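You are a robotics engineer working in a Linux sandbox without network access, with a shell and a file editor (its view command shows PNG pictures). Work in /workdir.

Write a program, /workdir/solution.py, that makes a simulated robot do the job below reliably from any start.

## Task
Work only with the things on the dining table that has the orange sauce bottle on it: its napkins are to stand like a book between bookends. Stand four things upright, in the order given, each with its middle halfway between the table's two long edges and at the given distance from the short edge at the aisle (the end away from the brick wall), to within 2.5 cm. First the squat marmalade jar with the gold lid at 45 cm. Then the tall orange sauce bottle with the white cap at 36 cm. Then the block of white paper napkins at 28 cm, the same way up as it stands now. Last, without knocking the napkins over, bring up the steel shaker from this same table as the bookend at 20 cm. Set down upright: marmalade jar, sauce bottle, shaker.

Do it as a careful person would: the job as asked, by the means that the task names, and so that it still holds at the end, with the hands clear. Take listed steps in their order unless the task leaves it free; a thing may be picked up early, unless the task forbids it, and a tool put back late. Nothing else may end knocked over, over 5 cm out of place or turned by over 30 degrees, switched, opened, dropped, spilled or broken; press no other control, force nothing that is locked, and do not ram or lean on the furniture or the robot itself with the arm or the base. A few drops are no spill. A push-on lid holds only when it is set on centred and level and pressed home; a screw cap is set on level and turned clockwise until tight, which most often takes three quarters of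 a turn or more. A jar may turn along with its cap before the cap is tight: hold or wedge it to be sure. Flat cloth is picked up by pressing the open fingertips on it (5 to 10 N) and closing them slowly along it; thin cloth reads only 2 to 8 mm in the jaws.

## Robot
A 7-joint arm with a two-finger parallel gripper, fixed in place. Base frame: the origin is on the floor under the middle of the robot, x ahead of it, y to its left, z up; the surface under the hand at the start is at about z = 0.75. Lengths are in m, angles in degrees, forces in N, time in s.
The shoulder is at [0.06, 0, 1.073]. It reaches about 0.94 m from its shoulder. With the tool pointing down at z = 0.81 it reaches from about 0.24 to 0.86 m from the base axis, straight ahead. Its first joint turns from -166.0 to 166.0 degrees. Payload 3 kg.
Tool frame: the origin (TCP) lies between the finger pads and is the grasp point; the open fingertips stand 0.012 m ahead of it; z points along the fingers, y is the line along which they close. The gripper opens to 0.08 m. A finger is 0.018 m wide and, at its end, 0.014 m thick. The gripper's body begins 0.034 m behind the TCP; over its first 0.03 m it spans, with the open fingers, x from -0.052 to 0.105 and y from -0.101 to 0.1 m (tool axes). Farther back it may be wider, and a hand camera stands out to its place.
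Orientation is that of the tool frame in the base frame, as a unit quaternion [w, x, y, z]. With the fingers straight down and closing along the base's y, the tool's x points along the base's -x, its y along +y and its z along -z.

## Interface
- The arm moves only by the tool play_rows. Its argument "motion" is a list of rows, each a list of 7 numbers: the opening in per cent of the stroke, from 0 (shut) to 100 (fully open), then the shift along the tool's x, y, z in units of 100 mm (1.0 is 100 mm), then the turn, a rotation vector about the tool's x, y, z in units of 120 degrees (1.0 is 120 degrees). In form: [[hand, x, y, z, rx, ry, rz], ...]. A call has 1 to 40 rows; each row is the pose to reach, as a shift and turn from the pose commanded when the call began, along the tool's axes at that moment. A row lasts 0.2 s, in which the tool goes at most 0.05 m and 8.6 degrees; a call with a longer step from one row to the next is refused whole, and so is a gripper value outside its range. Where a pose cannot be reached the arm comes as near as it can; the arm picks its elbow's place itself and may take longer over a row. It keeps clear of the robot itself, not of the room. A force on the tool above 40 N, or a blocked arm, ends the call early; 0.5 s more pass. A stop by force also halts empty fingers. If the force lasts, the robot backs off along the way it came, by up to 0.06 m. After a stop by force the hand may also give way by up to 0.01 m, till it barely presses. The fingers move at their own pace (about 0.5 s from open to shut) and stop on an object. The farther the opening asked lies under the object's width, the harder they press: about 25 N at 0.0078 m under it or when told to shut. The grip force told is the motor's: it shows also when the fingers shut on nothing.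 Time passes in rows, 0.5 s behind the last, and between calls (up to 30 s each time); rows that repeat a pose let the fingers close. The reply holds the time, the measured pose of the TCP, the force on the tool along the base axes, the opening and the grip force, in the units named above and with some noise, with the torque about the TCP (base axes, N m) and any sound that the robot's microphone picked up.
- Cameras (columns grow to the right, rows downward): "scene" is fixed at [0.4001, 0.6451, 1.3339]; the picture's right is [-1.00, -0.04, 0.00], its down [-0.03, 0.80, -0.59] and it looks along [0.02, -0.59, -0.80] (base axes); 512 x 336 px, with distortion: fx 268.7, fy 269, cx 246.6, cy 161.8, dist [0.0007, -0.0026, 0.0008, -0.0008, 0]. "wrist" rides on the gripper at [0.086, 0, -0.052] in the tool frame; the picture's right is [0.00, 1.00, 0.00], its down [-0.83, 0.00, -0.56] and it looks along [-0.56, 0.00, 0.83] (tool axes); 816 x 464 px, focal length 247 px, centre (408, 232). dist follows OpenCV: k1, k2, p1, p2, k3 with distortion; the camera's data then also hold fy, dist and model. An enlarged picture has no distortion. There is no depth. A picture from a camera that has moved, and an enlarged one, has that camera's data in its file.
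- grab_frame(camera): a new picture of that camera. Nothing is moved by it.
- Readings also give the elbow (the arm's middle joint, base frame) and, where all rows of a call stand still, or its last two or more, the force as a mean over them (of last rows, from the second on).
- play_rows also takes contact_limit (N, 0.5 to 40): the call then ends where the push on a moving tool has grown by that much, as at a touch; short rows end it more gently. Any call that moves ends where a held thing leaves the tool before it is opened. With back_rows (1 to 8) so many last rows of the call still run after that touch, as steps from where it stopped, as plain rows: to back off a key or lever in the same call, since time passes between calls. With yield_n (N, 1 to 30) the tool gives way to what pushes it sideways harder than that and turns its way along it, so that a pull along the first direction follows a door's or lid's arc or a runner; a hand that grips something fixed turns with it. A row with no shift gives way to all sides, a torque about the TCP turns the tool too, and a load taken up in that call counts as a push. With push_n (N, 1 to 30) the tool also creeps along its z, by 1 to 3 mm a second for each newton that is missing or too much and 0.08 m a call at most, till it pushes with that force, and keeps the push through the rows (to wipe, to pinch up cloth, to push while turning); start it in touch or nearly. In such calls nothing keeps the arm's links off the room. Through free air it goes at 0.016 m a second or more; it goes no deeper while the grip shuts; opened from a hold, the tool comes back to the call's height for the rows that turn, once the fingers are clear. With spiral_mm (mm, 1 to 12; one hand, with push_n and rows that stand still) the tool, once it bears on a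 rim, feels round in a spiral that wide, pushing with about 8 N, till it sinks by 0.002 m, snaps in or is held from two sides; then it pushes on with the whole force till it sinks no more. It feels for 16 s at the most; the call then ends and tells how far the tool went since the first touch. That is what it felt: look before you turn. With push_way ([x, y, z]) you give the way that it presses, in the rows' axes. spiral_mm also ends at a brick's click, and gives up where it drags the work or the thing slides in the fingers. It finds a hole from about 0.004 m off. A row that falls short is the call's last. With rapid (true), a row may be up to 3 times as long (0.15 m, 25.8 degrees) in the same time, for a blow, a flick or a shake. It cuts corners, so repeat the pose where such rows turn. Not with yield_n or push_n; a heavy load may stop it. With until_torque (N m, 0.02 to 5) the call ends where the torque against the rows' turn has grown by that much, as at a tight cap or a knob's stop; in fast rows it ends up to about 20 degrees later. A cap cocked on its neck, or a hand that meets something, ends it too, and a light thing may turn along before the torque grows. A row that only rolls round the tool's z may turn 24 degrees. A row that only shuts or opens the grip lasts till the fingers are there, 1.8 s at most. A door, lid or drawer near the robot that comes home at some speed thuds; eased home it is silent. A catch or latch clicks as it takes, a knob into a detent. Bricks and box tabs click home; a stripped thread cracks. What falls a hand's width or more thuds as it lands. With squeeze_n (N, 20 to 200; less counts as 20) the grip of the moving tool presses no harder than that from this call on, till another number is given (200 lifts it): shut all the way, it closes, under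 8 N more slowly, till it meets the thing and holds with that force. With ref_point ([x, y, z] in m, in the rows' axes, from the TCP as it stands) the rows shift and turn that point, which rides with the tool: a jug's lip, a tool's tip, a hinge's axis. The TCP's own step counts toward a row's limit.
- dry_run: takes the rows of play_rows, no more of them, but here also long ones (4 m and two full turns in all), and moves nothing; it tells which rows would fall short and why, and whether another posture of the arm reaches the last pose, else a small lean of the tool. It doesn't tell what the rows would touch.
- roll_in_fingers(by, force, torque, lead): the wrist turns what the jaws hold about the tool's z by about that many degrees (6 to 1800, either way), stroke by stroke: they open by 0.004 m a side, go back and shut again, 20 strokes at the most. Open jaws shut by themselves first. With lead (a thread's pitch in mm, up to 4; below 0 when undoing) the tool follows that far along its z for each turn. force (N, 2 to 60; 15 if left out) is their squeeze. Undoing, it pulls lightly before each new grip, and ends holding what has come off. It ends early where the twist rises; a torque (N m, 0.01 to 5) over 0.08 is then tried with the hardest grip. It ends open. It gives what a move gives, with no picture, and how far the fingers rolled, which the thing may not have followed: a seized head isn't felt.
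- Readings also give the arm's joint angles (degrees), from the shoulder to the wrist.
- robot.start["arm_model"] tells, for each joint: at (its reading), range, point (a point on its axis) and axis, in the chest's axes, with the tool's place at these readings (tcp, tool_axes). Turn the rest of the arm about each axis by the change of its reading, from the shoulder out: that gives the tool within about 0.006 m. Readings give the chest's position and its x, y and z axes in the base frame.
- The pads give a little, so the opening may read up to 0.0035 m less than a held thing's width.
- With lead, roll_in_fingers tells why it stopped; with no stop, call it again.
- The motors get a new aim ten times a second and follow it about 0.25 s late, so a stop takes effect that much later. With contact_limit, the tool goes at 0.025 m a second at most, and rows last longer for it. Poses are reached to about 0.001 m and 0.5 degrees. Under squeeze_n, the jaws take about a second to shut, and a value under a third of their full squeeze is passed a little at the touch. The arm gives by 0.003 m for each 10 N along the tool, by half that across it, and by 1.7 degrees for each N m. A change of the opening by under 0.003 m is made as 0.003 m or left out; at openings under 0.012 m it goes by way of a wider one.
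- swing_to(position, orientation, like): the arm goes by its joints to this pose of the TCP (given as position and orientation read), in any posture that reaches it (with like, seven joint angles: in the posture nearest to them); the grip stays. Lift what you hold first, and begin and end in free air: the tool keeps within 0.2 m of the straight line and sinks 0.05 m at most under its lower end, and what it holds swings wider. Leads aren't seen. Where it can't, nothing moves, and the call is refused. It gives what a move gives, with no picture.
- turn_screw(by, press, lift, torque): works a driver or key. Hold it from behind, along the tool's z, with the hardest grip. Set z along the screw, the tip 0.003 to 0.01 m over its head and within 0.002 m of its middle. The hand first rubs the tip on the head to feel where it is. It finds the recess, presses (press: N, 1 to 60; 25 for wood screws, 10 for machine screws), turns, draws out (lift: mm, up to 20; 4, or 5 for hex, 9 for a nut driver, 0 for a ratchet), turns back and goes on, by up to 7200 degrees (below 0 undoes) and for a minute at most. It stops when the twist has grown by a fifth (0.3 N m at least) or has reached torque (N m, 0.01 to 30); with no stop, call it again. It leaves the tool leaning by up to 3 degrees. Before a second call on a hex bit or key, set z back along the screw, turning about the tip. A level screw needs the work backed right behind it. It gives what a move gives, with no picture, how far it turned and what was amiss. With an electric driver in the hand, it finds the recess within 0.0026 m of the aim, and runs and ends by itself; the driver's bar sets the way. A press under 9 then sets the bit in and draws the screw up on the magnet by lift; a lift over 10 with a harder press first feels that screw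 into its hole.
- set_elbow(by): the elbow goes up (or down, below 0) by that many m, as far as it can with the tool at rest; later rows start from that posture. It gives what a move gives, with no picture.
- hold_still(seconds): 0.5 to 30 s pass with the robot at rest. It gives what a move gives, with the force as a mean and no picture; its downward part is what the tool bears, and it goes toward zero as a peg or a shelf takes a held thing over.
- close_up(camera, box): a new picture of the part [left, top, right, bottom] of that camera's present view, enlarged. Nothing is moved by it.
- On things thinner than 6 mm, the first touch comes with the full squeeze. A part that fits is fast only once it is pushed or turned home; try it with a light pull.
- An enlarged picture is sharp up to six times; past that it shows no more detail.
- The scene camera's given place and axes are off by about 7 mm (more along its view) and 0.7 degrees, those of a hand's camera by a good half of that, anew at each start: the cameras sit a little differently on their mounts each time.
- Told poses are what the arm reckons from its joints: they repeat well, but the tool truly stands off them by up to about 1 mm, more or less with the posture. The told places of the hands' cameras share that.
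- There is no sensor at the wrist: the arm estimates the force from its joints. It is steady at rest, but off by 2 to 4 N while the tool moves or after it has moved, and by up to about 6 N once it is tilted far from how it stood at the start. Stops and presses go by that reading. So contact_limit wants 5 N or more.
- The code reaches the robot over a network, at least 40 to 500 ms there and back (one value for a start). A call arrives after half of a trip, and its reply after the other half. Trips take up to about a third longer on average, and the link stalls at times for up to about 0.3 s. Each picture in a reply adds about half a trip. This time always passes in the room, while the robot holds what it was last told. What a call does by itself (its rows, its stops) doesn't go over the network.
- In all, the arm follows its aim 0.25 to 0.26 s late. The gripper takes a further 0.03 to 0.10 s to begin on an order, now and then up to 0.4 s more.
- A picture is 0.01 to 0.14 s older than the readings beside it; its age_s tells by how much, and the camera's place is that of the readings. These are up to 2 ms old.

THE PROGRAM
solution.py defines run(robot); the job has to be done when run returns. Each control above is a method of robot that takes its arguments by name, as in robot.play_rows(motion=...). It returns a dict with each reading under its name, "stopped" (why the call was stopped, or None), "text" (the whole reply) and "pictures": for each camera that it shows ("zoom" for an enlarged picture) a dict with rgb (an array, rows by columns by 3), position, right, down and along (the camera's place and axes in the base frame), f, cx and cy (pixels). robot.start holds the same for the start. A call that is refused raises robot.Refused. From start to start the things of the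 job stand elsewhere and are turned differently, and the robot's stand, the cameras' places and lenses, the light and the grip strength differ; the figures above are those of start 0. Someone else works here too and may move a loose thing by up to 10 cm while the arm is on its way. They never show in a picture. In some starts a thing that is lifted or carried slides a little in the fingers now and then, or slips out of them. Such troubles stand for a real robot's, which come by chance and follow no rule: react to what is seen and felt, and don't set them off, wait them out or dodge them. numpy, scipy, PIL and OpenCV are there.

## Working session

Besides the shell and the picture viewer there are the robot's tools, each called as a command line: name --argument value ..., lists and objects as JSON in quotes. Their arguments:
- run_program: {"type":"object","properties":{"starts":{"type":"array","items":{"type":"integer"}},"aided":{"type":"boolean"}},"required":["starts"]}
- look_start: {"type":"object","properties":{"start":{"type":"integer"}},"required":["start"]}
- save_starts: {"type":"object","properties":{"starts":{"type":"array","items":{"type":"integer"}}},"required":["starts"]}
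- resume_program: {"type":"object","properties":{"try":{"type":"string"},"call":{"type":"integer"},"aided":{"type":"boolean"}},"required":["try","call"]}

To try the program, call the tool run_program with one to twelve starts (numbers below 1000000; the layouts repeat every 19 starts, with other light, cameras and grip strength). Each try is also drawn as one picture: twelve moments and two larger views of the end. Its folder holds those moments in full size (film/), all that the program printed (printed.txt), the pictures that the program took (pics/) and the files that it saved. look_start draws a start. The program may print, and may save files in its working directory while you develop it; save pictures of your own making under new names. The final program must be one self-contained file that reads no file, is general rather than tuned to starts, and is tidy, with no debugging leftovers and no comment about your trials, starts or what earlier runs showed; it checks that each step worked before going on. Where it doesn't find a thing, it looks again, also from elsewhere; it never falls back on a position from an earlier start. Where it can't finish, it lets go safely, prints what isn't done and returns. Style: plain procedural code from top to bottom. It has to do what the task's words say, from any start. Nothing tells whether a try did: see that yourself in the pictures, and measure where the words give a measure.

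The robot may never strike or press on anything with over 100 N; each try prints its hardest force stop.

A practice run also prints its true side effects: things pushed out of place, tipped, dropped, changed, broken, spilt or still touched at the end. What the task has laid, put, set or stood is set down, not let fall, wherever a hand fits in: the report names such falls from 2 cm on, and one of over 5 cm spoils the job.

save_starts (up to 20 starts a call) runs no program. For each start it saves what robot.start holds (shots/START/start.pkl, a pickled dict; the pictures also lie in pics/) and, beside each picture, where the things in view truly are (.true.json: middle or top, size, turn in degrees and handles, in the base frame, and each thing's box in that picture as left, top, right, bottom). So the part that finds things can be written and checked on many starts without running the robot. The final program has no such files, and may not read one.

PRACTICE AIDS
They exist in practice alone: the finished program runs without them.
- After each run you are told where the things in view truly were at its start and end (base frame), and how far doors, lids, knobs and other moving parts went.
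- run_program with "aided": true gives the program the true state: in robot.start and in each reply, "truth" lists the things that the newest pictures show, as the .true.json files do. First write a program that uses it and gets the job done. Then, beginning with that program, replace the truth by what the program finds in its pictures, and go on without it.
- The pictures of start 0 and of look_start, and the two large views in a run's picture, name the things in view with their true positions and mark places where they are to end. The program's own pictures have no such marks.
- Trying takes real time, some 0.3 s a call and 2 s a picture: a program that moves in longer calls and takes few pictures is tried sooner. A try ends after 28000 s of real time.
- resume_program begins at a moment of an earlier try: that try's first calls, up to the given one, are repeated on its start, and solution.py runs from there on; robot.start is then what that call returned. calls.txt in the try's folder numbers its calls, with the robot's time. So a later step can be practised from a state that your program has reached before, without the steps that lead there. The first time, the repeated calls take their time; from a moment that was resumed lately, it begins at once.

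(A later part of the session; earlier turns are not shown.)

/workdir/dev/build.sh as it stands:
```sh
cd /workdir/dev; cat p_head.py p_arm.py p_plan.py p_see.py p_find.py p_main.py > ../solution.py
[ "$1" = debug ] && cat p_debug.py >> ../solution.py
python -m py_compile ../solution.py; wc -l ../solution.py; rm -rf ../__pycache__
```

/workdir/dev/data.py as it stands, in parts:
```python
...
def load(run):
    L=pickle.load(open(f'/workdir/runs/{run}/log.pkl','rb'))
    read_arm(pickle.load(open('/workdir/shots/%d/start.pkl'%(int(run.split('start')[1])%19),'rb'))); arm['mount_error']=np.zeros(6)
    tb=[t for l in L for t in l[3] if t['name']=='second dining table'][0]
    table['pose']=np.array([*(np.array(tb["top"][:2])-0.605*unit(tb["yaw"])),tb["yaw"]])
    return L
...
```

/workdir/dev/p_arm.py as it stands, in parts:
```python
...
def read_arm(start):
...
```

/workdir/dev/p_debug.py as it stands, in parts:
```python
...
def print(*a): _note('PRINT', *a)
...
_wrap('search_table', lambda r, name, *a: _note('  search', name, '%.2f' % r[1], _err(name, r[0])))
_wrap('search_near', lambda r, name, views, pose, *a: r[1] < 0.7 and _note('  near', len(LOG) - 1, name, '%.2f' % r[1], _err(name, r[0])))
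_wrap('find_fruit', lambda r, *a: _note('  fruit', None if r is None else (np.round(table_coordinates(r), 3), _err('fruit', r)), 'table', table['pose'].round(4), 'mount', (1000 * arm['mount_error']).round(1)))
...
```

```bash
cd /workdir; ls runs/007_start2; cat runs/007_start2/out.txt | cut -c1-170; for s in 6 23 35; do echo == $s; grep -v -E "clr|obs" runs/007_start$s/out.txt | cut -c1-170; done
```

```text
calls.txt
film
film.png
log.pkl
out.txt
pics
printed.txt
solution.py
    3 table 162 [ 0.371  0.202 45.   ]
   25   near 5 jar 0.32 err [-62. 284.]
   25   near 5 jar 0.29 err [-36. 288.]
   25   near 5 jar 0.19 err [-78. 300.]
   25   search jar 0.88 err [-0.  1.]
   25   near 5 bottle 0.61 err [-1.  4.]
   25   near 5 bottle 0.64 err [-1.  4.]
   25   search bottle 0.80 err [-0.  4.]
   25   search napkins 0.82 err [ 0. -1.]
   25   near 5 shaker 0.35 err [114. 243.]
   25   near 5 shaker 0.40 err [341. 482.]
   25   near 5 shaker 0.37 err [ 641. -169.]
   25   search shaker 0.87 err [ 2. -1.]
   25   fruit (array([0.5  , 0.245]), 'err [ 1. 12.]') table [ 0.3738  0.2053 45.1546] mount [ 0.9  0.6  7.6 -3.4  0.6 -2.2]
   25 MOVE jar hd 300 tilt 15 [ 0.296 -0.03 ] -> [0.44 0.  ]
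   45   obs 6 c10 jar shift 3 err [-2. -2.] [ 0.293 -0.029]
   49   obs 7 c12 jar shift 2 err [ 1. -1.] [ 0.295 -0.03 ]
   60    clr 9 c17 jar -1 lift -1 w 61.2 g 26 [0.6, 0.1, 0.6] | true foot 0 tilt 0 off [-1.  0.]
   63    clr 10 c19 jar 30 lift 30 w 61.2 g 25 [1.0, 1.3, -5.5] | true foot 30 tilt 0 off [-1. -0.]
   66    clr 11 c21 jar 31 lift 30 w 61.2 g 26 [-0.1, 0.5, -6.0] | true foot 30 tilt 0 off [-1. -0.]
   66   call 22 STOP stopped in row 5: the held thing left the tool; the commande [1.5, 0.9, -0.1] h 0.127 w 0.0555
   69 PRINT The jar is not firm in the jaws; it is taken anew.
   77   obs 12 c27 jar shift 9 err [-0. -0.] [ 0.327 -0.029]
   77 MOVE jar hd 315 tilt 15 [ 0.327 -0.029] -> [0.44 0.  ]
   84   obs 13 c30 jar shift 2 err [-2. -2.] [ 0.324 -0.029]
   88   obs 14 c32 jar shift 3 err [-0. -1.] [ 0.327 -0.029]
   98    clr 16 c37 jar 0 lift 1 w 60.2 g 26 [0.2, 1.0, -0.2] | true foot 0 tilt 0 off [-1.  0.]
  102    clr 17 c39 jar 29 lift 29 w 60.0 g 26 [1.4, 0.8, -4.9] | true foot 29 tilt 0 off [-1. -1.]
  105    clr 18 c41 jar 30 lift 30 w 60.0 g 25 [-0.9, -0.4, -4.9] | true foot 29 tilt 0 off [-2.  1.]
  108    clr 19 c43 jar 28 lift 30 w 60.0 g 25 [0.5, 1.3, -4.9] | true foot 30 tilt 0 off [-1. -0.]
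  111    clr 20 c45 jar 29 lift 30 w 60.0 g 25 [-0.3, 1.3, -5.8] | true foot 30 tilt 0 off [-0.  0.]
  114    clr 21 c47 jar 29 lift 30 w 60.0 g 25 [0.2, 1.6, -5.4] | true foot 29 tilt 0 off [-1.  0.]
  116   call 49 STOP stopped in row 17: the force on the tool changed by as much  [-0.6, 0.7, -4.2] h 0.098 w 0.0599
  127   obs 22 c53 jar shift 0 err [ 0. -1.] [ 0.44 -0.  ]
  127 MOVE bottle hd 177 tilt 0 [ 0.177 -0.191] -> [ 0.35 -0.  ]
  135   obs 23 c56 bottle shift 2 err [-1. -1.] [ 0.177 -0.19 ]
  138   obs 24 c58 bottle shift 1 err [-0.  0.] [ 0.177 -0.19 ]
  149    clr 26 c63 bottle 1 lift 1 w 39.7 g 24 [-0.2, 0.6, 3.3] | true foot 0 tilt 0 off [1. 1.]
  153    clr 27 c65 bottle 6 lift 27 w 39.5 g 26 [1.1, 1.3, -5.2] | true foot 4 tilt 0 off [1. 2.]
  153 PRINT The bottle is not firm in the jaws; it is taken anew.
  153   call 66 STOP stopped in row 8: the force on the tool changed by as much a [0.9, 1.0, 0.8] h 0.204 w 0.0395
  156    clr 28 c67 bottle 2 lift 23 w 39.5 g 26 [0.9, 1.0, 0.8] | true foot 0 tilt 1 off [0. 2.]
  163   obs 29 c71 bottle shift 3 err [-1.  0.] [ 0.177 -0.187]
  163 MOVE bottle hd 179 tilt 0 [ 0.177 -0.187] -> [ 0.35 -0.  ]
  168   obs 30 c74 bottle shift 1 err [-1. -0.] [ 0.177 -0.187]
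  171   obs 31 c76 bottle shift 1 err [-1.  0.] [ 0.178 -0.187]
  182    clr 33 c81 bottle 1 lift 1 w 40.1 g 24 [-0.1, 1.8, 2.9] | true foot 0 tilt 0 off [0. 1.]
  186    clr 34 c83 bottle 28 lift 29 w 39.5 g 22 [0.6, 1.4, -6.3] | true foot 27 tilt 0 off [ 0. -0.]
  189    clr 35 c85 bottle 29 lift 31 w 39.5 g 22 [1.8, 0.0, -6.2] | true foot 29 tilt 1 off [1. 1.]
  192    clr 36 c87 bottle 28 lift 29 w 39.5 g 22 [1.1, 1.9, -6.7] | true foot 27 tilt 1 off [1. 0.]
  195    clr 37 c89 bottle 29 lift 30 w 39.5 g 22 [1.4, 1.2, -5.0] | true foot 29 tilt 0 off [1. 0.]
  198    clr 38 c91 bottle 29 lift 31 w 39.5 g 22 [0.3, 0.5, -6.0] | true foot 29 tilt 1 off [1. 1.]
  200    clr 39 c93 bottle 29 lift 30 w 39.5 g 23 [0.4, 1.0, -6.5] | true foot 28 tilt 1 off [1. 1.]
  203    clr 40 c95 bottle 29 lift 30 w 39.5 g 22 [0.2, 1.1, -6.6] | true foot 28 tilt 0 off [1. 1.]
  206    clr 41 c97 bottle 29 lift 29 w 39.5 g 23 [0.6, 0.7, -6.0] | true foot 28 tilt 1 off [1. 1.]
  209    clr 42 c99 bottle 29 lift 31 w 39.5 g 22 [0.4, 1.0, -6.1] | true foot 28 tilt 1 off [1. 1.]
  212    clr 43 c101 bottle 29 lift 30 w 39.5 g 23 [0.5, 1.3, -5.4] | true foot 28 tilt 1 off [1. 0.]
  214   call 103 STOP stopped in row 17: the force on the tool changed by as much  [0.9, 2.5, -5.6] h 0.183 w 0.0395
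  225   obs 44 c107 bottle shift 1 err [-2.  0.] [0.352 0.001]
  225 MOVE napkins hd 270 tilt 50 [0.302 0.144] -> [ 0.27 -0.  ]
  231   obs 45 c110 napkins shift 1 err [-1. -1.] [0.302 0.143]
  235   obs 46 c112 napkins shift 0 err [-1. -1.] [0.302 0.143]
  246    clr 48 c117 napkins 0 lift 0 w 31.5 g 23 [-1.0, 2.7, 0.4] | true foot 0 tilt 0 off [ 1. -1.]
  250    clr 49 c119 napkins 30 lift 29 w 31.7 g 23 [-0.4, 1.2, -1.7] | true foot 29 tilt 1 off [ 1. -1.]
  253    clr 50 c121 napkins 31 lift 31 w 31.5 g 23 [-0.5, 2.8, -1.8] | true foot 30 tilt 0 off [ 1. -1.]
  256    clr 51 c123 napkins 30 lift 30 w 31.5 g 23 [-1.1, 3.5, -1.2] | true foot 29 tilt 0 off [ 1. -1.]
  259    clr 52 c125 napkins 31 lift 30 w 31.7 g 22 [0.2, 2.0, -2.3] | true foot 30 tilt 0 off [ 0. -1.]
  262    clr 53 c127 napkins 29 lift 29 w 31.5 g 23 [-1.0, 3.2, -1.7] | true foot 29 tilt 0 off [ 1. -1.]
  265    clr 54 c129 napkins 32 lift 31 w 31.5 g 23 [-0.4, 2.5, -1.6] | true foot 30 tilt 0 off [ 1. -1.]
  268   call 131 STOP stopped in row 18: the force on the tool changed by as much  [0.1, 2.6, -1.4] h 0.101 w 0.0317
  279   obs 55 c135 napkins shift 2 err [-1. -1.] [ 0.269 -0.002]
  279 MOVE shaker hd 180 tilt 0 [0.11 0.24] -> [ 0.19 -0.  ]
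  287   obs 56 c138 shaker shift 1 err [-2. -0.] [0.109 0.239]
  291   obs 57 c140 shaker shift 1 err [-1.  0.] [0.11  0.239]
  302    clr 59 c145 shaker 0 lift -0 w 63.3 g 25 [1.4, 0.7, -1.2] | true foot 0 tilt 0 off [0. 1.]
  306    clr 60 c147 shaker 31 lift 30 w 63.3 g 26 [-0.6, 1.7, -2.5] | true foot 30 tilt 0 off [1. 0.]
  308    clr 61 c149 shaker 30 lift 30 w 63.1 g 25 [-0.4, 2.9, -2.4] | true foot 30 tilt 0 off [1. 1.]
  312    clr 62 c151 shaker 31 lift 30 w 63.1 g 25 [-0.3, 1.3, -2.8] | true foot 30 tilt 0 off [-0. -0.]
  314    clr 63 c153 shaker 29 lift 29 w 63.1 g 25 [0.9, 2.0, -2.4] | true foot 29 tilt 0 off [-0.  1.]
  318    clr 64 c155 shaker 30 lift 31 w 63.1 g 24 [0.1, 2.1, -2.1] | true foot 30 tilt 0 off [0. 0.]
  320    clr 65 c157 shaker 30 lift 30 w 63.1 g 24 [0.6, 0.1, -2.7] | true foot 30 tilt 0 off [-0.  0.]
  323    clr 66 c159 shaker 30 lift 30 w 63.1 g 24 [1.4, 2.1, -2.7] | true foot 29 tilt 0 off [0. 0.]
  326    clr 67 c161 shaker 30 lift 30 w 63.1 g 24 [0.3, 0.6, -2.4] | true foot 30 tilt 0 off [-0. -0.]
  329    clr 68 c163 shaker 30 lift 30 w 63.1 g 24 [0.7, 2.3, -2.2] | true foot 30 tilt 0 off [0. 0.]
  331    clr 69 c165 shaker 30 lift 30 w 63.1 g 24 [0.1, 2.1, -2.4] | true foot 30 tilt 0 off [-0.  0.]
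  334   call 167 STOP stopped in row 18: the force on the tool changed by as much  [-1.0, 2.5, -2.3] h 0.114 w 0.0631
  345   obs 70 c171 shaker shift 1 err [-1. -0.] [0.19  0.001]
  360   near 73 jar 0.31 err [-137.  171.]
  360   near 73 jar 0.30 err [-133.  176.]
  360   near 73 jar 0.24 err [-126.  149.]
  360   search jar 0.76 err [-0.  1.]
  360   search bottle 0.85 err [-1.  1.]
  360   near 73 napkins 0.53 err [-96. 253.]
  360   search napkins 0.86 err [-0. -1.]
  360   near 73 shaker 0.39 err [121. 600.]
  360   near 73 shaker 0.39 err [-112.  335.]
  360   near 73 shaker 0.42 err [-13. 462.]
  360   search shaker 0.91 err [-1. -0.]
  360   fruit (array([0.5  , 0.245]), 'err [ 1. 12.]') table [ 0.3738  0.2053 45.1546] mount [ 0.9  0.6  7.6 -3.4  0.6 -2.2]
  360 PRINT The jar stands 45.1 cm from the aisle, 0.1 cm off the middle line.
  360 PRINT The bottle stands 36.3 cm from the aisle, 0.0 cm off the middle line.
  360 PRINT The napkins stands 28.0 cm from the aisle, 0.2 cm off the middle line.
  360 PRINT The shaker stands 20.0 cm from the aisle, 0.1 cm off the middle line.
== 6
    3 table 120 [ 0.273  0.23  46.5  ]
   24   near 5 jar 0.30 err [-185.  384.]
   24   near 5 jar 0.30 err [-189.  377.]
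   24   near 5 jar 0.12 err [-261.  -93.]
   24   search jar 0.90 err [-1.  0.]
   24   search bottle 0.82 err [-0. -0.]
   24   near 5 napkins 0.53 err [-74. 309.]
   24   near 5 napkins 0.51 err [-294.   86.]
   24   search napkins 0.86 err [-2. -0.]
   24   near 5 shaker 0.38 err [779. -35.]
   24   near 5 shaker 0.34 err [115. 223.]
   24   near 5 shaker 0.39 err [336. 478.]
   24   search shaker 0.83 err [-1. -1.]
   24   fruit (array([0.5  , 0.245]), 'err [ 0. 11.]') table [ 0.2696  0.2395 45.4122] mount [-0.5 -1.2  5.8  0.5 -2.6  1.1]
   24 MOVE jar hd 165 tilt 0 [ 0.319 -0.182] -> [ 0.44 -0.  ]
   75   call 37 STOP stopped in row 17: the force on the tool changed by as much  [1.2, -1.4, -3.4] h 0.098 w 0.0610
   84 MOVE bottle hd 183 tilt 0 [ 0.083 -0.062] -> [ 0.35 -0.  ]
  147   call 87 STOP stopped in row 17: the force on the tool changed by as much  [0.5, 0.4, -5.2] h 0.183 w 0.0396
  156 MOVE napkins hd 270 tilt 60 [ 0.211 -0.023] -> [ 0.27 -0.  ]
  183   call 109 STOP stopped in row 17: the force on the tool changed by as much  [0.0, -1.0, 1.6] h 0.100 w 0.0322
  192 MOVE shaker hd 180 tilt 0 [0.11  0.241] -> [0.19 0.  ]
  238   call 145 STOP stopped in row 18: the force on the tool changed by as much  [1.2, -1.1, -2.7] h 0.114 w 0.0631
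  260   near 67 jar 0.31 err [-139.  172.]
  260   near 67 jar 0.28 err [-135.  180.]
  260   near 67 jar 0.26 err [-139.  161.]
  260   search jar 0.76 err [-1.  1.]
  260   search bottle 0.84 err [-1.  1.]
  260   near 67 napkins 0.50 err [-101.  254.]
  260   search napkins 0.87 err [-1. -0.]
  260   near 67 shaker 0.38 err [116. 601.]
  260   near 67 shaker 0.41 err [-108.  326.]
  260   near 67 shaker 0.40 err [-12. 471.]
  260   search shaker 0.91 err [-1. -0.]
  260   fruit (array([0.5  , 0.245]), 'err [ 0. 11.]') table [ 0.2696  0.2395 45.4122] mount [-0.5 -1.2  5.8  0.5 -2.6  1.1]
  260 PRINT The jar stands 44.9 cm from the aisle, 0.1 cm off the middle line.
  260 PRINT The bottle stands 36.0 cm from the aisle, 0.0 cm off the middle line.
  260 PRINT The napkins stands 28.0 cm from the aisle, 0.0 cm off the middle line.
  260 PRINT The shaker stands 20.1 cm from the aisle, 0.0 cm off the middle line.
== 23
    3 table 154 [ 0.336  0.166 45.   ]
   23   near 5 jar 0.30 err [-112.  258.]
   23   near 5 jar 0.27 err [-123.  238.]
   23   near 5 jar 0.23 err [-124.  269.]
   23   search jar 0.87 err [1. 1.]
   23   near 5 bottle 0.64 err [-1.  0.]
   23   search bottle 0.84 err [-0.  0.]
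   23   search napkins 0.81 err [1. 1.]
   23   near 5 shaker 0.41 err [115. 240.]
   23   near 5 shaker 0.43 err [206. 345.]
   23   near 5 shaker 0.36 err [779. -39.]
   23   search shaker 0.90 err [0. 2.]
   23   fruit (array([0.5 , 0.25]), 'err [ 5. 11.]') table [ 0.3407  0.1682 44.5986] mount [ 0.  -0.1  1.7 -3.5  1.1 -1. ]
   23 MOVE jar hd 255 tilt 0 [ 0.378 -0.057] -> [0.44 0.  ]
   66   call 27 STOP stopped in row 19: the force on the tool changed by as much  [0.9, -2.0, -2.2] h 0.097 w 0.0610
   76 MOVE bottle hd 179 tilt 0 [ 0.18  -0.017] -> [0.35 0.  ]
  115   call 57 STOP stopped in row 17: the force on the tool changed by as much  [0.8, -0.5, -2.8] h 0.183 w 0.0396
  125 MOVE shaker hd 135 tilt 0 [0.109 0.245] -> [0.09 0.26]
  152   call 77 STOP stopped in row 17: the force on the tool changed by as much  [-0.5, 0.1, -1.4] h 0.114 w 0.0626
  162 MOVE napkins hd 270 tilt 40 [0.241 0.125] -> [0.27 0.  ]
  197   call 103 STOP stopped in row 17: the force on the tool changed by as much  [-1.1, -1.0, 1.0] h 0.103 w 0.0329
  207 MOVE shaker hd 180 tilt 0 [0.092 0.261] -> [0.19 0.  ]
  249   call 136 STOP stopped in row 6: the held thing left the tool; the commande [-0.1, 0.6, 0.6] h 0.144 w 0.0572
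  251 PRINT The shaker is not firm in the jaws; it is taken anew.
  259 MOVE shaker hd 180 tilt 0 [0.167 0.04 ] -> [0.19 0.  ]
  287   call 159 STOP stopped in row 18: the force on the tool changed by as much  [0.2, 0.3, -0.4] h 0.114 w 0.0632
  311   near 68 jar 0.28 err [-120.  174.]
  311   near 68 jar 0.24 err [-127.  154.]
  311   near 68 jar 0.26 err [-134.  181.]
  311   search jar 0.74 err [2. 0.]
  311   search bottle 0.85 err [ 1. -0.]
  311   search napkins 0.87 err [0. 0.]
  311   near 68 shaker 0.37 err [-107.  327.]
  311   near 68 shaker 0.33 err [555.  78.]
  311   near 68 shaker 0.37 err [530.  45.]
  311   search shaker 0.91 err [-0.  0.]
  311   fruit (array([0.5 , 0.25]), 'err [ 5. 11.]') table [ 0.3407  0.1682 44.5986] mount [ 0.  -0.1  1.7 -3.5  1.1 -1. ]
  311 PRINT The jar stands 45.2 cm from the aisle, 0.1 cm off the middle line.
  311 PRINT The bottle stands 36.1 cm from the aisle, 0.1 cm off the middle line.
  311 PRINT The napkins stands 28.0 cm from the aisle, 0.1 cm off the middle line.
  311 PRINT The shaker stands 20.0 cm from the aisle, 0.1 cm off the middle line.
== 35
    3 table 139 [ 0.365  0.254 46.5  ]
   24   near 5 jar 0.30 err [ 11. 338.]
   24   near 5 jar 0.31 err [ 13. 334.]
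   24   near 5 jar 0.14 err [-41. 351.]
   24   search jar 0.84 err [-1.  1.]
   24   near 5 bottle 0.62 err [-2.  0.]
   24   search bottle 0.79 err [-3.  0.]
   24   search napkins 0.80 err [-1.  1.]
   24   near 5 shaker 0.42 err [188. 328.]
   24   near 5 shaker 0.41 err [356. 494.]
   24   near 5 shaker 0.40 err [ 684. -130.]
   24   search shaker 0.88 err [-0.  2.]
   24   fruit (array([0.495, 0.245]), 'err [2. 8.]') table [ 0.3393  0.2418 44.7443] mount [-2.2 -0.9  4.6  0.8  1.2  2.5]
   24 MOVE jar hd 150 tilt 40 [ 0.234 -0.036] -> [ 0.44 -0.  ]
   80   call 35 STOP stopped in row 18: the force on the tool changed by as much  [0.9, 0.5, -2.3] h 0.097 w 0.0607
   90 MOVE bottle hd 179 tilt 0 [ 0.156 -0.094] -> [ 0.35 -0.  ]
  138   call 69 STOP stopped in row 17: the force on the tool changed by as much  [0.9, -0.2, -4.0] h 0.182 w 0.0396
  149 MOVE napkins hd 270 tilt 40 [0.244 0.104] -> [0.27 0.  ]
  185   call 95 STOP stopped in row 18: the force on the tool changed by as much  [-0.8, 1.2, -0.8] h 0.103 w 0.0317
  196 MOVE shaker hd 180 tilt 0 [0.109 0.242] -> [0.19 0.  ]
  217   call 110 STOP stopped in row 9: the held thing left the tool; the commande [-0.1, -0.7, 0.7] h 0.143 w 0.0583
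  220 PRINT The shaker is not firm in the jaws; it is taken anew.
  228 MOVE shaker hd 180 tilt 0 [0.107 0.24 ] -> [0.19 0.  ]
  277   call 147 STOP stopped in row 17: the force on the tool changed by as much  [0.3, 0.5, -1.2] h 0.115 w 0.0635
  302   near 65 jar 0.27 err [-117.  171.]
  302   near 65 jar 0.23 err [-128.  156.]
  302   near 65 jar 0.26 err [-134.  179.]
  302   search jar 0.75 err [ 0. -0.]
  302   search bottle 0.86 err [-0. -0.]
  302   near 65 napkins 0.52 err [-100.  258.]
  302   search napkins 0.89 err [-1.  0.]
  302   near 65 shaker 0.41 err [-105.  331.]
  302   near 65 shaker 0.33 err [-53. 420.]
  302   near 65 shaker 0.43 err [421. -57.]
  302   search shaker 0.91 err [-1.  1.]
  302   fruit (array([0.5 , 0.25]), 'err [ 2. 15.]') table [ 0.3393  0.2418 44.7443] mount [-2.2 -0.9  4.6  0.8  1.2  2.5]
  302 PRINT The jar stands 45.1 cm from the aisle, 0.1 cm off the middle line.
  302 PRINT The bottle stands 36.1 cm from the aisle, 0.0 cm off the middle line.
  302 PRINT The napkins stands 28.0 cm from the aisle, 0.2 cm off the middle line.
  302 PRINT The shaker stands 20.0 cm from the aisle, 0.2 cm off the middle line.
```

```bash
cd /workdir; head -c 600 runs/007_start2/printed.txt; python - <<'EOF'
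s=open('/workdir/dev/p_debug.py').read()
s=s.replace("r[1] < 0.7 and _note","r[1] < 0.7 and len(views) == 1 and _note")
open('/workdir/dev/p_debug.py','w').write(s)
s=open('/workdir/dev/data.py').read()
s=s.replace("    read_arm(pickle.load(","    for l in L:\n        if l[2]['rgb'].ndim<3: l[2]['rgb']=cv2.imdecode(l[2]['rgb'],1)\n    read_arm(pickle.load(")
open('/workdir/dev/data.py','w').write(s)
EOF
cat > dev/summ.py <<'EOF'
import pickle,glob,sys,re,numpy as np
NAMES={"orange marmalade jar":"jar","burger sauce bottle":"bottle","paper napkins":"napkins","oregano shaker":"shaker"}
MARK={'jar':-0.177,'bottle':-0.267,'napkins':-0.3465,'shaker':-0.427}
for d in sorted(glob.glob('/workdir/runs/%s_start*'%sys.argv[1]),key=lambda d:int(d.split('start')[1])):
    try: L=pickle.load(open(d+'/log.pkl','rb')); out=open(d+'/out.txt').read().split('\n')
    except Exception as e: print(d,e); continue
    T={}; tilt={}
    for l in L:
        for t in l[3]:
            T[NAMES.get(t['name'],t['name'])]=t
            if t['name'] in NAMES: tilt[NAMES[t['name']]]=max(tilt.get(NAMES[t['name']],0),t['tilt'])
    s=''
    if 'second dining table' in T:
        tb=T['second dining table']; a=np.radians(tb['yaw']); R=np.array([[np.cos(a),np.sin(a)],[-np.sin(a),np.cos(a)]])
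        for n in MARK:
            u,v=R@(np.array(T[n]['centre'][:2])-tb['top'][:2]); s+='%s%+3.0f%+3.0f t%d/%d '%(n[0],1000*(u-MARK[n]),1000*v,T[n]['tilt'],tilt[n])
    ev=[]; prev=''
    for o in out:
        if 'clr' in o or 'left the tool' in o: prev=o
        if 'not firm' in o:
            m=re.search(r'lift (-?\d+).*true foot (-?\d+) tilt (\d+)',prev)
            ev.append(o.split('The ')[1][0]+(':out' if 'left the tool' in prev else ':%s' % ('%d/%s'%(int(m[1])-int(m[2]),m[3]) if m else '?')))
        elif 'PRINT' in o and 'stand' not in o or 'Not done' in o: ev.append('['+o.split('PRINT ')[1].replace('Looking again: ','')+']')
        elif ' obs ' in o and int(re.search(r'shift (\d+)',o)[1])>25: ev.append('shift:'+o.split()[4][0]+re.search(r'shift (\d+)',o)[1])
    print(d.split('start')[1],'L%d'%(int(d.split('start')[1])%19),s,'T'+out[-2].split()[0],'M%d'%sum('MOVE' in o for o in out),' '.join(ev))
EOF
python dev/summ.py 007; sh dev/build.sh debug
```

```text
2 L2 j +7 +3 t0/0 b+10 +1 t0/1 n +7 +0 t0/1 s +8 +2 t0/0  T360 M6 j:out b:23/0
6 L6 j +6 +1 t0/1 b +7 -1 t0/1 n +7 -0 t0/0 s +8 -0 t0/1  T260 M4 
23 L4 j +7 -4 t0/0 b +7 -5 t0/1 n +6 -5 t0/1 s +7 -3 t0/1  T311 M6 s:out
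35 L16 j +9 -0 t0/0 b +9 -1 t0/0 n +7 -3 t0/1 s +8 +1 t0/0  T302 M5 s:out
946 ../solution.py
```

run_program --starts '[19,20,22,24,26,27,28,29,30,31,32,33]' --aided true

```text
start 19: the program ran to its end; ended at 279 s after 146 calls; force stops 0; side effects: none; picture: runs/008_start19/film.png
truly, at the start (base frame, m): orange marmalade jar middle [0.744, 0.317, 0.801], turned 17.0 degrees; second dining table top [0.806, 0.636, 0.75], turned 45.0 degrees; burger sauce bottle middle [0.506, 0.315, 0.848], turned 135.0 degrees; paper napkins middle [0.472, 0.479, 0.812], turned 135.0 degrees; oregano shaker middle [0.283, 0.453, 0.815], turned 45.0 degrees; burger sauce bottle flip lid middle [0.507, 0.316, 0.95], turned to -0.0 degrees (shut 0.0, open 150.0)
truly, at the end (base frame, m): orange marmalade jar middle [0.688, 0.517, 0.801], turned 17.0 degrees; second dining table top [0.806, 0.636, 0.75], turned 45.0 degrees; burger sauce bottle middle [0.625, 0.453, 0.848], turned 137.0 degrees; paper napkins middle [0.568, 0.396, 0.812], turned 135.0 degrees; oregano shaker middle [0.509, 0.339, 0.815], turned 45.0 degrees; burger sauce bottle flip lid middle [0.625, 0.454, 0.95], turned to -0.0 degrees (shut 0.0, open 150.0); lid middle [0.688, 0.517, 0.849], turned 17.0 degrees; fruit box middle [0.552, 0.721, 0.78], turned 45.0 degrees
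truly, parts that move: burger sauce bottle flip lid turns from 0 (shut) to 150 (open) degrees: -0 at the start, -0 to -0 on the way, -0 at the end

start 20: the program ran to its end; ended at 238 s after 148 calls; force stops 0; side effects: none; picture: runs/008_start20/film.png
truly, at the start (base frame, m): orange marmalade jar middle [0.693, 0.334, 0.801], turned -159.0 degrees; second dining table top [0.736, 0.636, 0.75], turned 45.0 degrees; burger sauce bottle middle [0.625, 0.239, 0.848], turned 135.0 degrees; paper napkins middle [0.368, 0.551, 0.812], turned 135.0 degrees; oregano shaker middle [0.212, 0.453, 0.815], turned 45.0 degrees; burger sauce bottle flip lid middle [0.625, 0.239, 0.95], turned to -0.0 degrees (shut 0.0, open 150.0); lid middle [0.693, 0.334, 0.849], turned -159.0 degrees
truly, at the end (base frame, m): orange marmalade jar middle [0.621, 0.51, 0.801], turned -127.0 degrees; second dining table top [0.736, 0.636, 0.75], turned 45.0 degrees; burger sauce bottle middle [0.554, 0.45, 0.848], turned 133.0 degrees; paper napkins middle [0.497, 0.395, 0.812], turned 135.0 degrees; oregano shaker middle [0.44, 0.338, 0.815], turned 45.0 degrees; burger sauce bottle flip lid middle [0.555, 0.45, 0.95], turned to -0.0 degrees (shut 0.0, open 150.0); lid middle [0.621, 0.51, 0.849], turned -127.0 degrees; fruit box middle [0.481, 0.721, 0.78], turned 45.0 degrees
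truly, parts that move: burger sauce bottle flip lid turns from 0 (shut) to 150 (open) degrees: -0 at the start, -0 to -0 on the way, -0 at the end

start 22: the program ran to its end; ended at 239 s after 136 calls; force stops 0; side effects: none; picture: runs/008_start22/film.png
truly, at the start (base frame, m): orange marmalade jar middle [0.574, 0.441, 0.801], turned 114.0 degrees; second dining table top [0.736, 0.636, 0.75], turned 45.0 degrees; burger sauce bottle middle [0.501, 0.173, 0.848], turned 135.0 degrees; paper napkins middle [0.424, 0.435, 0.812], turned 135.0 degrees; oregano shaker middle [0.212, 0.453, 0.815], turned 45.0 degrees; burger sauce bottle flip lid middle [0.502, 0.173, 0.95], turned to -0.0 degrees (shut 0.0, open 150.0)
truly, at the end (base frame, m): orange marmalade jar middle [0.616, 0.518, 0.801], turned 112.0 degrees; second dining table top [0.736, 0.636, 0.75], turned 45.0 degrees; burger sauce bottle middle [0.552, 0.456, 0.848], turned 136.0 degrees; paper napkins middle [0.495, 0.398, 0.812], turned 135.0 degrees; oregano shaker middle [0.438, 0.341, 0.815], turned 45.0 degrees; burger sauce bottle flip lid middle [0.552, 0.456, 0.95], turned to -0.0 degrees (shut 0.0, open 150.0); lid middle [0.616, 0.518, 0.849], turned 112.0 degrees; fruit box middle [0.481, 0.721, 0.78], turned 45.0 degrees
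truly, parts that move: burger sauce bottle flip lid turns from 0 (shut) to 150 (open) degrees: -0 at the start, -0 to -0 on the way, -0 at the end

start 24: the program ran to its end; ended at 254 s after 142 calls; force stops 0; side effects: none; picture: runs/008_start24/film.png
truly, at the start (base frame, m): orange marmalade jar middle [0.704, -0.169, 0.801], turned -13.0 degrees; second dining table top [1.02, -0.12, 0.75], turned 0.0 degrees; burger sauce bottle middle [0.561, -0.306, 0.848], turned 90.0 degrees; paper napkins middle [0.699, 0.017, 0.812], turned 90.0 degrees; oregano shaker middle [0.52, 0.12, 0.815], turned 0.0 degrees; burger sauce bottle flip lid middle [0.561, -0.306, 0.95], turned to -0.0 degrees (shut 0.0, open 150.0); lid middle [0.704, -0.169, 0.849], turned -13.0 degrees
truly, at the end (base frame, m): orange marmalade jar middle [0.85, -0.12, 0.801], turned -12.0 degrees; second dining table top [1.02, -0.12, 0.75], turned 0.0 degrees; burger sauce bottle middle [0.76, -0.12, 0.848], turned 89.0 degrees; paper napkins middle [0.68, -0.121, 0.812], turned 90.0 degrees; oregano shaker middle [0.602, -0.121, 0.815], turned 0.0 degrees; burger sauce bottle flip lid middle [0.76, -0.12, 0.95], turned to -0.0 degrees (shut 0.0, open 150.0); lid middle [0.85, -0.12, 0.849], turned -12.0 degrees; fruit box middle [0.9, 0.12, 0.78], turned 0.0 degrees
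truly, parts that move: burger sauce bottle flip lid turns from 0 (shut) to 150 (open) degrees: -0 at the start, -0 to -0 on the way, -0 at the end

start 26: the program ran to its end; ended at 276 s after 150 calls; force stops 0; side effects: none; picture: runs/008_start26/film.png
truly, at the start (base frame, m): orange marmalade jar middle [0.621, 0.257, 0.801], turned -124.0 degrees; second dining table top [0.7, 0.601, 0.75], turned 45.0 degrees; burger sauce bottle middle [0.433, 0.26, 0.848], turned 135.0 degrees; paper napkins middle [0.388, 0.407, 0.812], turned 135.0 degrees; oregano shaker middle [0.177, 0.417, 0.815], turned 45.0 degrees; burger sauce bottle flip lid middle [0.433, 0.26, 0.95], turned to -0.0 degrees (shut 0.0, open 150.0); lid middle [0.621, 0.257, 0.849], turned -124.0 degrees
truly, at the end (base frame, m): orange marmalade jar middle [0.579, 0.482, 0.801], turned -126.0 degrees; second dining table top [0.7, 0.601, 0.75], turned 45.0 degrees; burger sauce bottle middle [0.515, 0.418, 0.848], turned 135.0 degrees; paper napkins middle [0.458, 0.362, 0.812], turned 135.0 degrees; oregano shaker middle [0.401, 0.306, 0.815], turned 45.0 degrees; burger sauce bottle flip lid middle [0.515, 0.418, 0.95], turned to -0.0 degrees (shut 0.0, open 150.0); lid middle [0.579, 0.482, 0.849], turned -126.0 degrees; fruit box middle [0.445, 0.686, 0.78], turned 45.0 degrees
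truly, parts that move: burger sauce bottle flip lid turns from 0 (shut) to 150 (open) degrees: -0 at the start, -0 to -0 on the way, -0 at the end

start 27: the program ran to its end; ended at 271 s after 165 calls; force stops 0; side effects: none; picture: runs/008_start27/film.png
truly, at the start (base frame, m): orange marmalade jar middle [0.745, 0.385, 0.801], turned -42.0 degrees; second dining table top [0.771, 0.601, 0.75], turned 45.0 degrees; burger sauce bottle middle [0.558, 0.138, 0.848], turned 135.0 degrees; paper napkins middle [0.431, 0.4, 0.812], turned 135.0 degrees; oregano shaker middle [0.247, 0.417, 0.815], turned 45.0 degrees; burger sauce bottle flip lid middle [0.558, 0.138, 0.95], turned to -0.0 degrees (shut 0.0, open 150.0)
truly, at the end (base frame, m): orange marmalade jar middle [0.647, 0.483, 0.801], turned -41.0 degrees; second dining table top [0.771, 0.601, 0.75], turned 45.0 degrees; burger sauce bottle middle [0.585, 0.421, 0.848], turned 136.0 degrees; paper napkins middle [0.528, 0.363, 0.812], turned -45.0 degrees; oregano shaker middle [0.474, 0.307, 0.815], turned 50.0 degrees; burger sauce bottle flip lid middle [0.586, 0.421, 0.95], turned to -0.0 degrees (shut 0.0, open 150.0); lid middle [0.647, 0.483, 0.849], turned -41.0 degrees; fruit box middle [0.516, 0.686, 0.78], turned 45.0 degrees
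truly, parts that move: burger sauce bottle flip lid turns from 0 (shut) to 150 (open) degrees: -0 at the start, -0 to -0 on the way, -0 at the end

start 28: the program ran to its end; ended at 297 s after 138 calls; force stops 0; side effects: none; picture: runs/008_start28/film.png
truly, at the start (base frame, m): orange marmalade jar middle [0.749, 0.351, 0.801], turned 40.0 degrees; second dining table top [0.771, 0.601, 0.75], turned 45.0 degrees; burger sauce bottle middle [0.537, 0.219, 0.848], turned 135.0 degrees; paper napkins middle [0.455, 0.405, 0.812], turned 135.0 degrees; oregano shaker middle [0.248, 0.417, 0.815], turned 45.0 degrees; burger sauce bottle flip lid middle [0.538, 0.219, 0.95], turned to -0.0 degrees (shut 0.0, open 150.0); lid middle [0.749, 0.351, 0.849], turned 40.0 degrees
truly, at the end (base frame, m): orange marmalade jar middle [0.647, 0.485, 0.801], turned 41.0 degrees; second dining table top [0.771, 0.601, 0.75], turned 45.0 degrees; burger sauce bottle middle [0.585, 0.42, 0.848], turned 139.0 degrees; paper napkins middle [0.528, 0.362, 0.812], turned 136.0 degrees; oregano shaker middle [0.472, 0.306, 0.815], turned 45.0 degrees; burger sauce bottle flip lid middle [0.585, 0.42, 0.95], turned to -0.0 degrees (shut 0.0, open 150.0); lid middle [0.647, 0.485, 0.849], turned 41.0 degrees; fruit box middle [0.516, 0.686, 0.78], turned 45.0 degrees
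truly, parts that move: burger sauce bottle flip lid turns from 0 (shut) to 150 (open) degrees: -0 at the start, -0 to -0 on the way, -0 at the end

start 29: the program ran to its end; ended at 243 s after 145 calls; force stops 0; side effects: none; picture: runs/008_start29/film.png
truly, at the start (base frame, m): orange marmalade jar middle [0.655, 0.365, 0.801], turned 163.0 degrees; second dining table top [0.771, 0.601, 0.75], turned 45.0 degrees; burger sauce bottle middle [0.604, 0.27, 0.848], turned 135.0 degrees; paper napkins middle [0.48, 0.505, 0.812], turned 135.0 degrees; oregano shaker middle [0.248, 0.417, 0.815], turned 45.0 degrees; burger sauce bottle flip lid middle [0.604, 0.27, 0.95], turned to -0.0 degrees (shut 0.0, open 150.0); lid middle [0.655, 0.365, 0.849], turned 163.0 degrees; fruit box middle [0.516, 0.686, 0.78], turned 45.0 degrees
truly, at the end (base frame, m): orange marmalade jar middle [0.651, 0.481, 0.801], turned 147.0 degrees; second dining table top [0.771, 0.601, 0.75], turned 45.0 degrees; burger sauce bottle middle [0.589, 0.418, 0.848], turned 137.0 degrees; paper napkins middle [0.533, 0.361, 0.812], turned 135.0 degrees; oregano shaker middle [0.476, 0.305, 0.815], turned 48.0 degrees; burger sauce bottle flip lid middle [0.589, 0.418, 0.95], turned to -0.0 degrees (shut 0.0, open 150.0); lid middle [0.651, 0.481, 0.849], turned 147.0 degrees; fruit box middle [0.516, 0.686, 0.78], turned 45.0 degrees
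truly, parts that move: burger sauce bottle flip lid turns from 0 (shut) to 150 (open) degrees: -0 at the start, -0 to -0 on the way, -0 at the end

start 30: the program ran to its end; ended at 319 s after 164 calls; force stops 0; side effects: none; picture: runs/008_start30/film.png
truly, at the start (base frame, m): orange marmalade jar middle [0.624, 0.225, 0.801], turned -145.0 degrees; second dining table top [0.7, 0.601, 0.75], turned 45.0 degrees; burger sauce bottle middle [0.522, 0.297, 0.848], turned 135.0 degrees; paper napkins middle [0.396, 0.508, 0.812], turned 135.0 degrees; oregano shaker middle [0.177, 0.417, 0.815], turned 45.0 degrees; burger sauce bottle flip lid middle [0.522, 0.297, 0.95], turned to -0.0 degrees (shut 0.0, open 150.0); lid middle [0.624, 0.225, 0.849], turned -145.0 degrees
truly, at the end (base frame, m): orange marmalade jar middle [0.583, 0.477, 0.801], turned -146.0 degrees; second dining table top [0.7, 0.601, 0.75], turned 45.0 degrees; burger sauce bottle middle [0.519, 0.414, 0.848], turned 136.0 degrees; paper napkins middle [0.462, 0.357, 0.812], turned 135.0 degrees; oregano shaker middle [0.406, 0.303, 0.815], turned 48.0 degrees; burger sauce bottle flip lid middle [0.519, 0.415, 0.95], turned to -0.0 degrees (shut 0.0, open 150.0); lid middle [0.583, 0.477, 0.849], turned -146.0 degrees; fruit box middle [0.446, 0.686, 0.78], turned 45.0 degrees
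truly, parts that move: burger sauce bottle flip lid turns from 0 (shut) to 150 (open) degrees: -0 at the start, -0 to -0 on the way, -0 at the end

start 31: the program ran to its end; ended at 232 s after 136 calls; force stops 0; side effects: none; picture: runs/008_start31/film.png
truly, at the start (base frame, m): orange marmalade jar middle [0.72, 0.429, 0.801], turned -130.0 degrees; second dining table top [0.665, 0.636, 0.75], turned 45.0 degrees; burger sauce bottle middle [0.431, 0.325, 0.848], turned 135.0 degrees; paper napkins middle [0.346, 0.462, 0.812], turned 135.0 degrees; oregano shaker middle [0.141, 0.453, 0.815], turned 45.0 degrees; burger sauce bottle flip lid middle [0.431, 0.325, 0.95], turned to -0.0 degrees (shut 0.0, open 150.0)
truly, at the end (base frame, m): orange marmalade jar middle [0.547, 0.513, 0.801], turned -131.0 degrees; second dining table top [0.665, 0.636, 0.75], turned 45.0 degrees; burger sauce bottle middle [0.483, 0.449, 0.848], turned 137.0 degrees; paper napkins middle [0.427, 0.394, 0.812], turned 134.0 degrees; oregano shaker middle [0.371, 0.338, 0.815], turned 45.0 degrees; burger sauce bottle flip lid middle [0.483, 0.449, 0.95], turned to -0.0 degrees (shut 0.0, open 150.0); lid middle [0.547, 0.513, 0.849], turned -131.0 degrees; fruit box middle [0.41, 0.721, 0.78], turned 45.0 degrees
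truly, parts that move: burger sauce bottle flip lid turns from 0 (shut) to 150 (open) degrees: -0 at the start, -0 to -0 on the way, -0 at the end

start 32: the program ran to its end; ended at 377 s after 179 calls; force stops 0; side effects: none; picture: runs/008_start32/film.png
truly, at the start (base frame, m): orange marmalade jar middle [0.753, 0.481, 0.801], turned -157.0 degrees; second dining table top [0.7, 0.672, 0.75], turned 45.0 degrees; burger sauce bottle middle [0.576, 0.242, 0.848], turned 135.0 degrees; paper napkins middle [0.367, 0.5, 0.812], turned 135.0 degrees; oregano shaker middle [0.177, 0.488, 0.815], turned 45.0 degrees
truly, at the end (base frame, m): orange marmalade jar middle [0.58, 0.55, 0.801], turned -158.0 degrees; second dining table top [0.7, 0.672, 0.75], turned 45.0 degrees; burger sauce bottle middle [0.519, 0.488, 0.848], turned 136.0 degrees; paper napkins middle [0.461, 0.431, 0.812], turned 135.0 degrees; oregano shaker middle [0.404, 0.374, 0.815], turned 76.0 degrees; burger sauce bottle flip lid middle [0.519, 0.488, 0.95], turned to -0.0 degrees (shut 0.0, open 150.0); lid middle [0.58, 0.55, 0.849], turned -158.0 degrees; fruit box middle [0.446, 0.757, 0.78], turned 45.0 degrees
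truly, parts that move: burger sauce bottle flip lid turns from 0 (shut) to 150 (open) degrees: -0 at the start, -0 to -0 on the way, -0 at the end

start 33: the program ran to its end; ended at 249 s after 148 calls; force stops 0; side effects: none; picture: runs/008_start33/film.png
truly, at the start (base frame, m): orange marmalade jar middle [0.726, 0.288, 0.801], turned 53.0 degrees; second dining table top [0.771, 0.601, 0.75], turned 45.0 degrees; burger sauce bottle middle [0.55, 0.182, 0.848], turned 135.0 degrees; paper napkins middle [0.417, 0.394, 0.812], turned 135.0 degrees; oregano shaker middle [0.248, 0.417, 0.815], turned 45.0 degrees; burger sauce bottle flip lid middle [0.55, 0.183, 0.95], turned to -0.0 degrees (shut 0.0, open 150.0)
truly, at the end (base frame, m): orange marmalade jar middle [0.648, 0.482, 0.801], turned 51.0 degrees; second dining table top [0.771, 0.601, 0.75], turned 45.0 degrees; burger sauce bottle middle [0.587, 0.42, 0.848], turned 137.0 degrees; paper napkins middle [0.528, 0.361, 0.812], turned 136.0 degrees; oregano shaker middle [0.473, 0.304, 0.815], turned 45.0 degrees; burger sauce bottle flip lid middle [0.587, 0.421, 0.95], turned to -0.0 degrees (shut 0.0, open 150.0); lid middle [0.648, 0.482, 0.849], turned 51.0 degrees; fruit box middle [0.516, 0.686, 0.78], turned 45.0 degrees
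truly, parts that move: burger sauce bottle flip lid turns from 0 (shut) to 150 (open) degrees: -0 at the start, -0 to -0 on the way, -0 at the end
```

```bash
cd /workdir; python dev/summ.py 008
```

```text
19 L0 j +9 -1 t0/1 b+10 -1 t0/0 n +9 -1 t0/0 s +7 +0 t0/1  T278 M4 
20 L1 j +7 -8 t0/1 b +7 -3 t0/1 n +7 -1 t0/0 s +7 -1 t0/1  T238 M4 
22 L3 j +9 +1 t0/1 b+10 +3 t0/1 n +8 +2 t0/0 s +8 +2 t0/0  T238 M4 
24 L5 j +7 +0 t0/1 b +7 +0 t0/1 n +7 -1 t0/1 s +9 -1 t0/1  T253 M4 
26 L7 j +7 +1 t0/1 b +7 +1 t0/1 n +6 +2 t0/1 s +7 +3 t0/1  T275 M5 [the napkins is not where it was.]
27 L8 j +6 +4 t0/1 b +8 +4 t0/0 n +6 +4 t0/1 s +9 +2 t0/1  T271 M5 shift:s57
28 L9 j +7 +6 t0/1 b +7 +4 t0/1 n +6 +3 t0/0 s +7 +3 t0/1  T296 M4 
29 L10 j +7 -0 t0/1 b +9 -1 t0/0 n +9 -1 t0/1 s +9 -1 t0/0  T243 M6 shift:s65
30 L11 j +7 -5 t0/1 b +7 -4 t0/0 n +6 -4 t0/0 s +8 -3 t0/1  T318 M5 s:out
31 L12 j +7 -4 t0/1 b +6 -4 t0/1 n +7 -3 t0/1 s +8 -3 t0/1  T232 M4 
32 L13 j +6 -1 t0/1 b +9 -2 t0/1 n +7 -1 t0/0 s +7 -1 t0/1  T377 M7 shift:s52 s:out s:out
33 L14 j +6 +3 t0/0 b +9 +2 t0/1 n +5 +2 t0/0 s +6 +1 t0/1  T249 M4 
```

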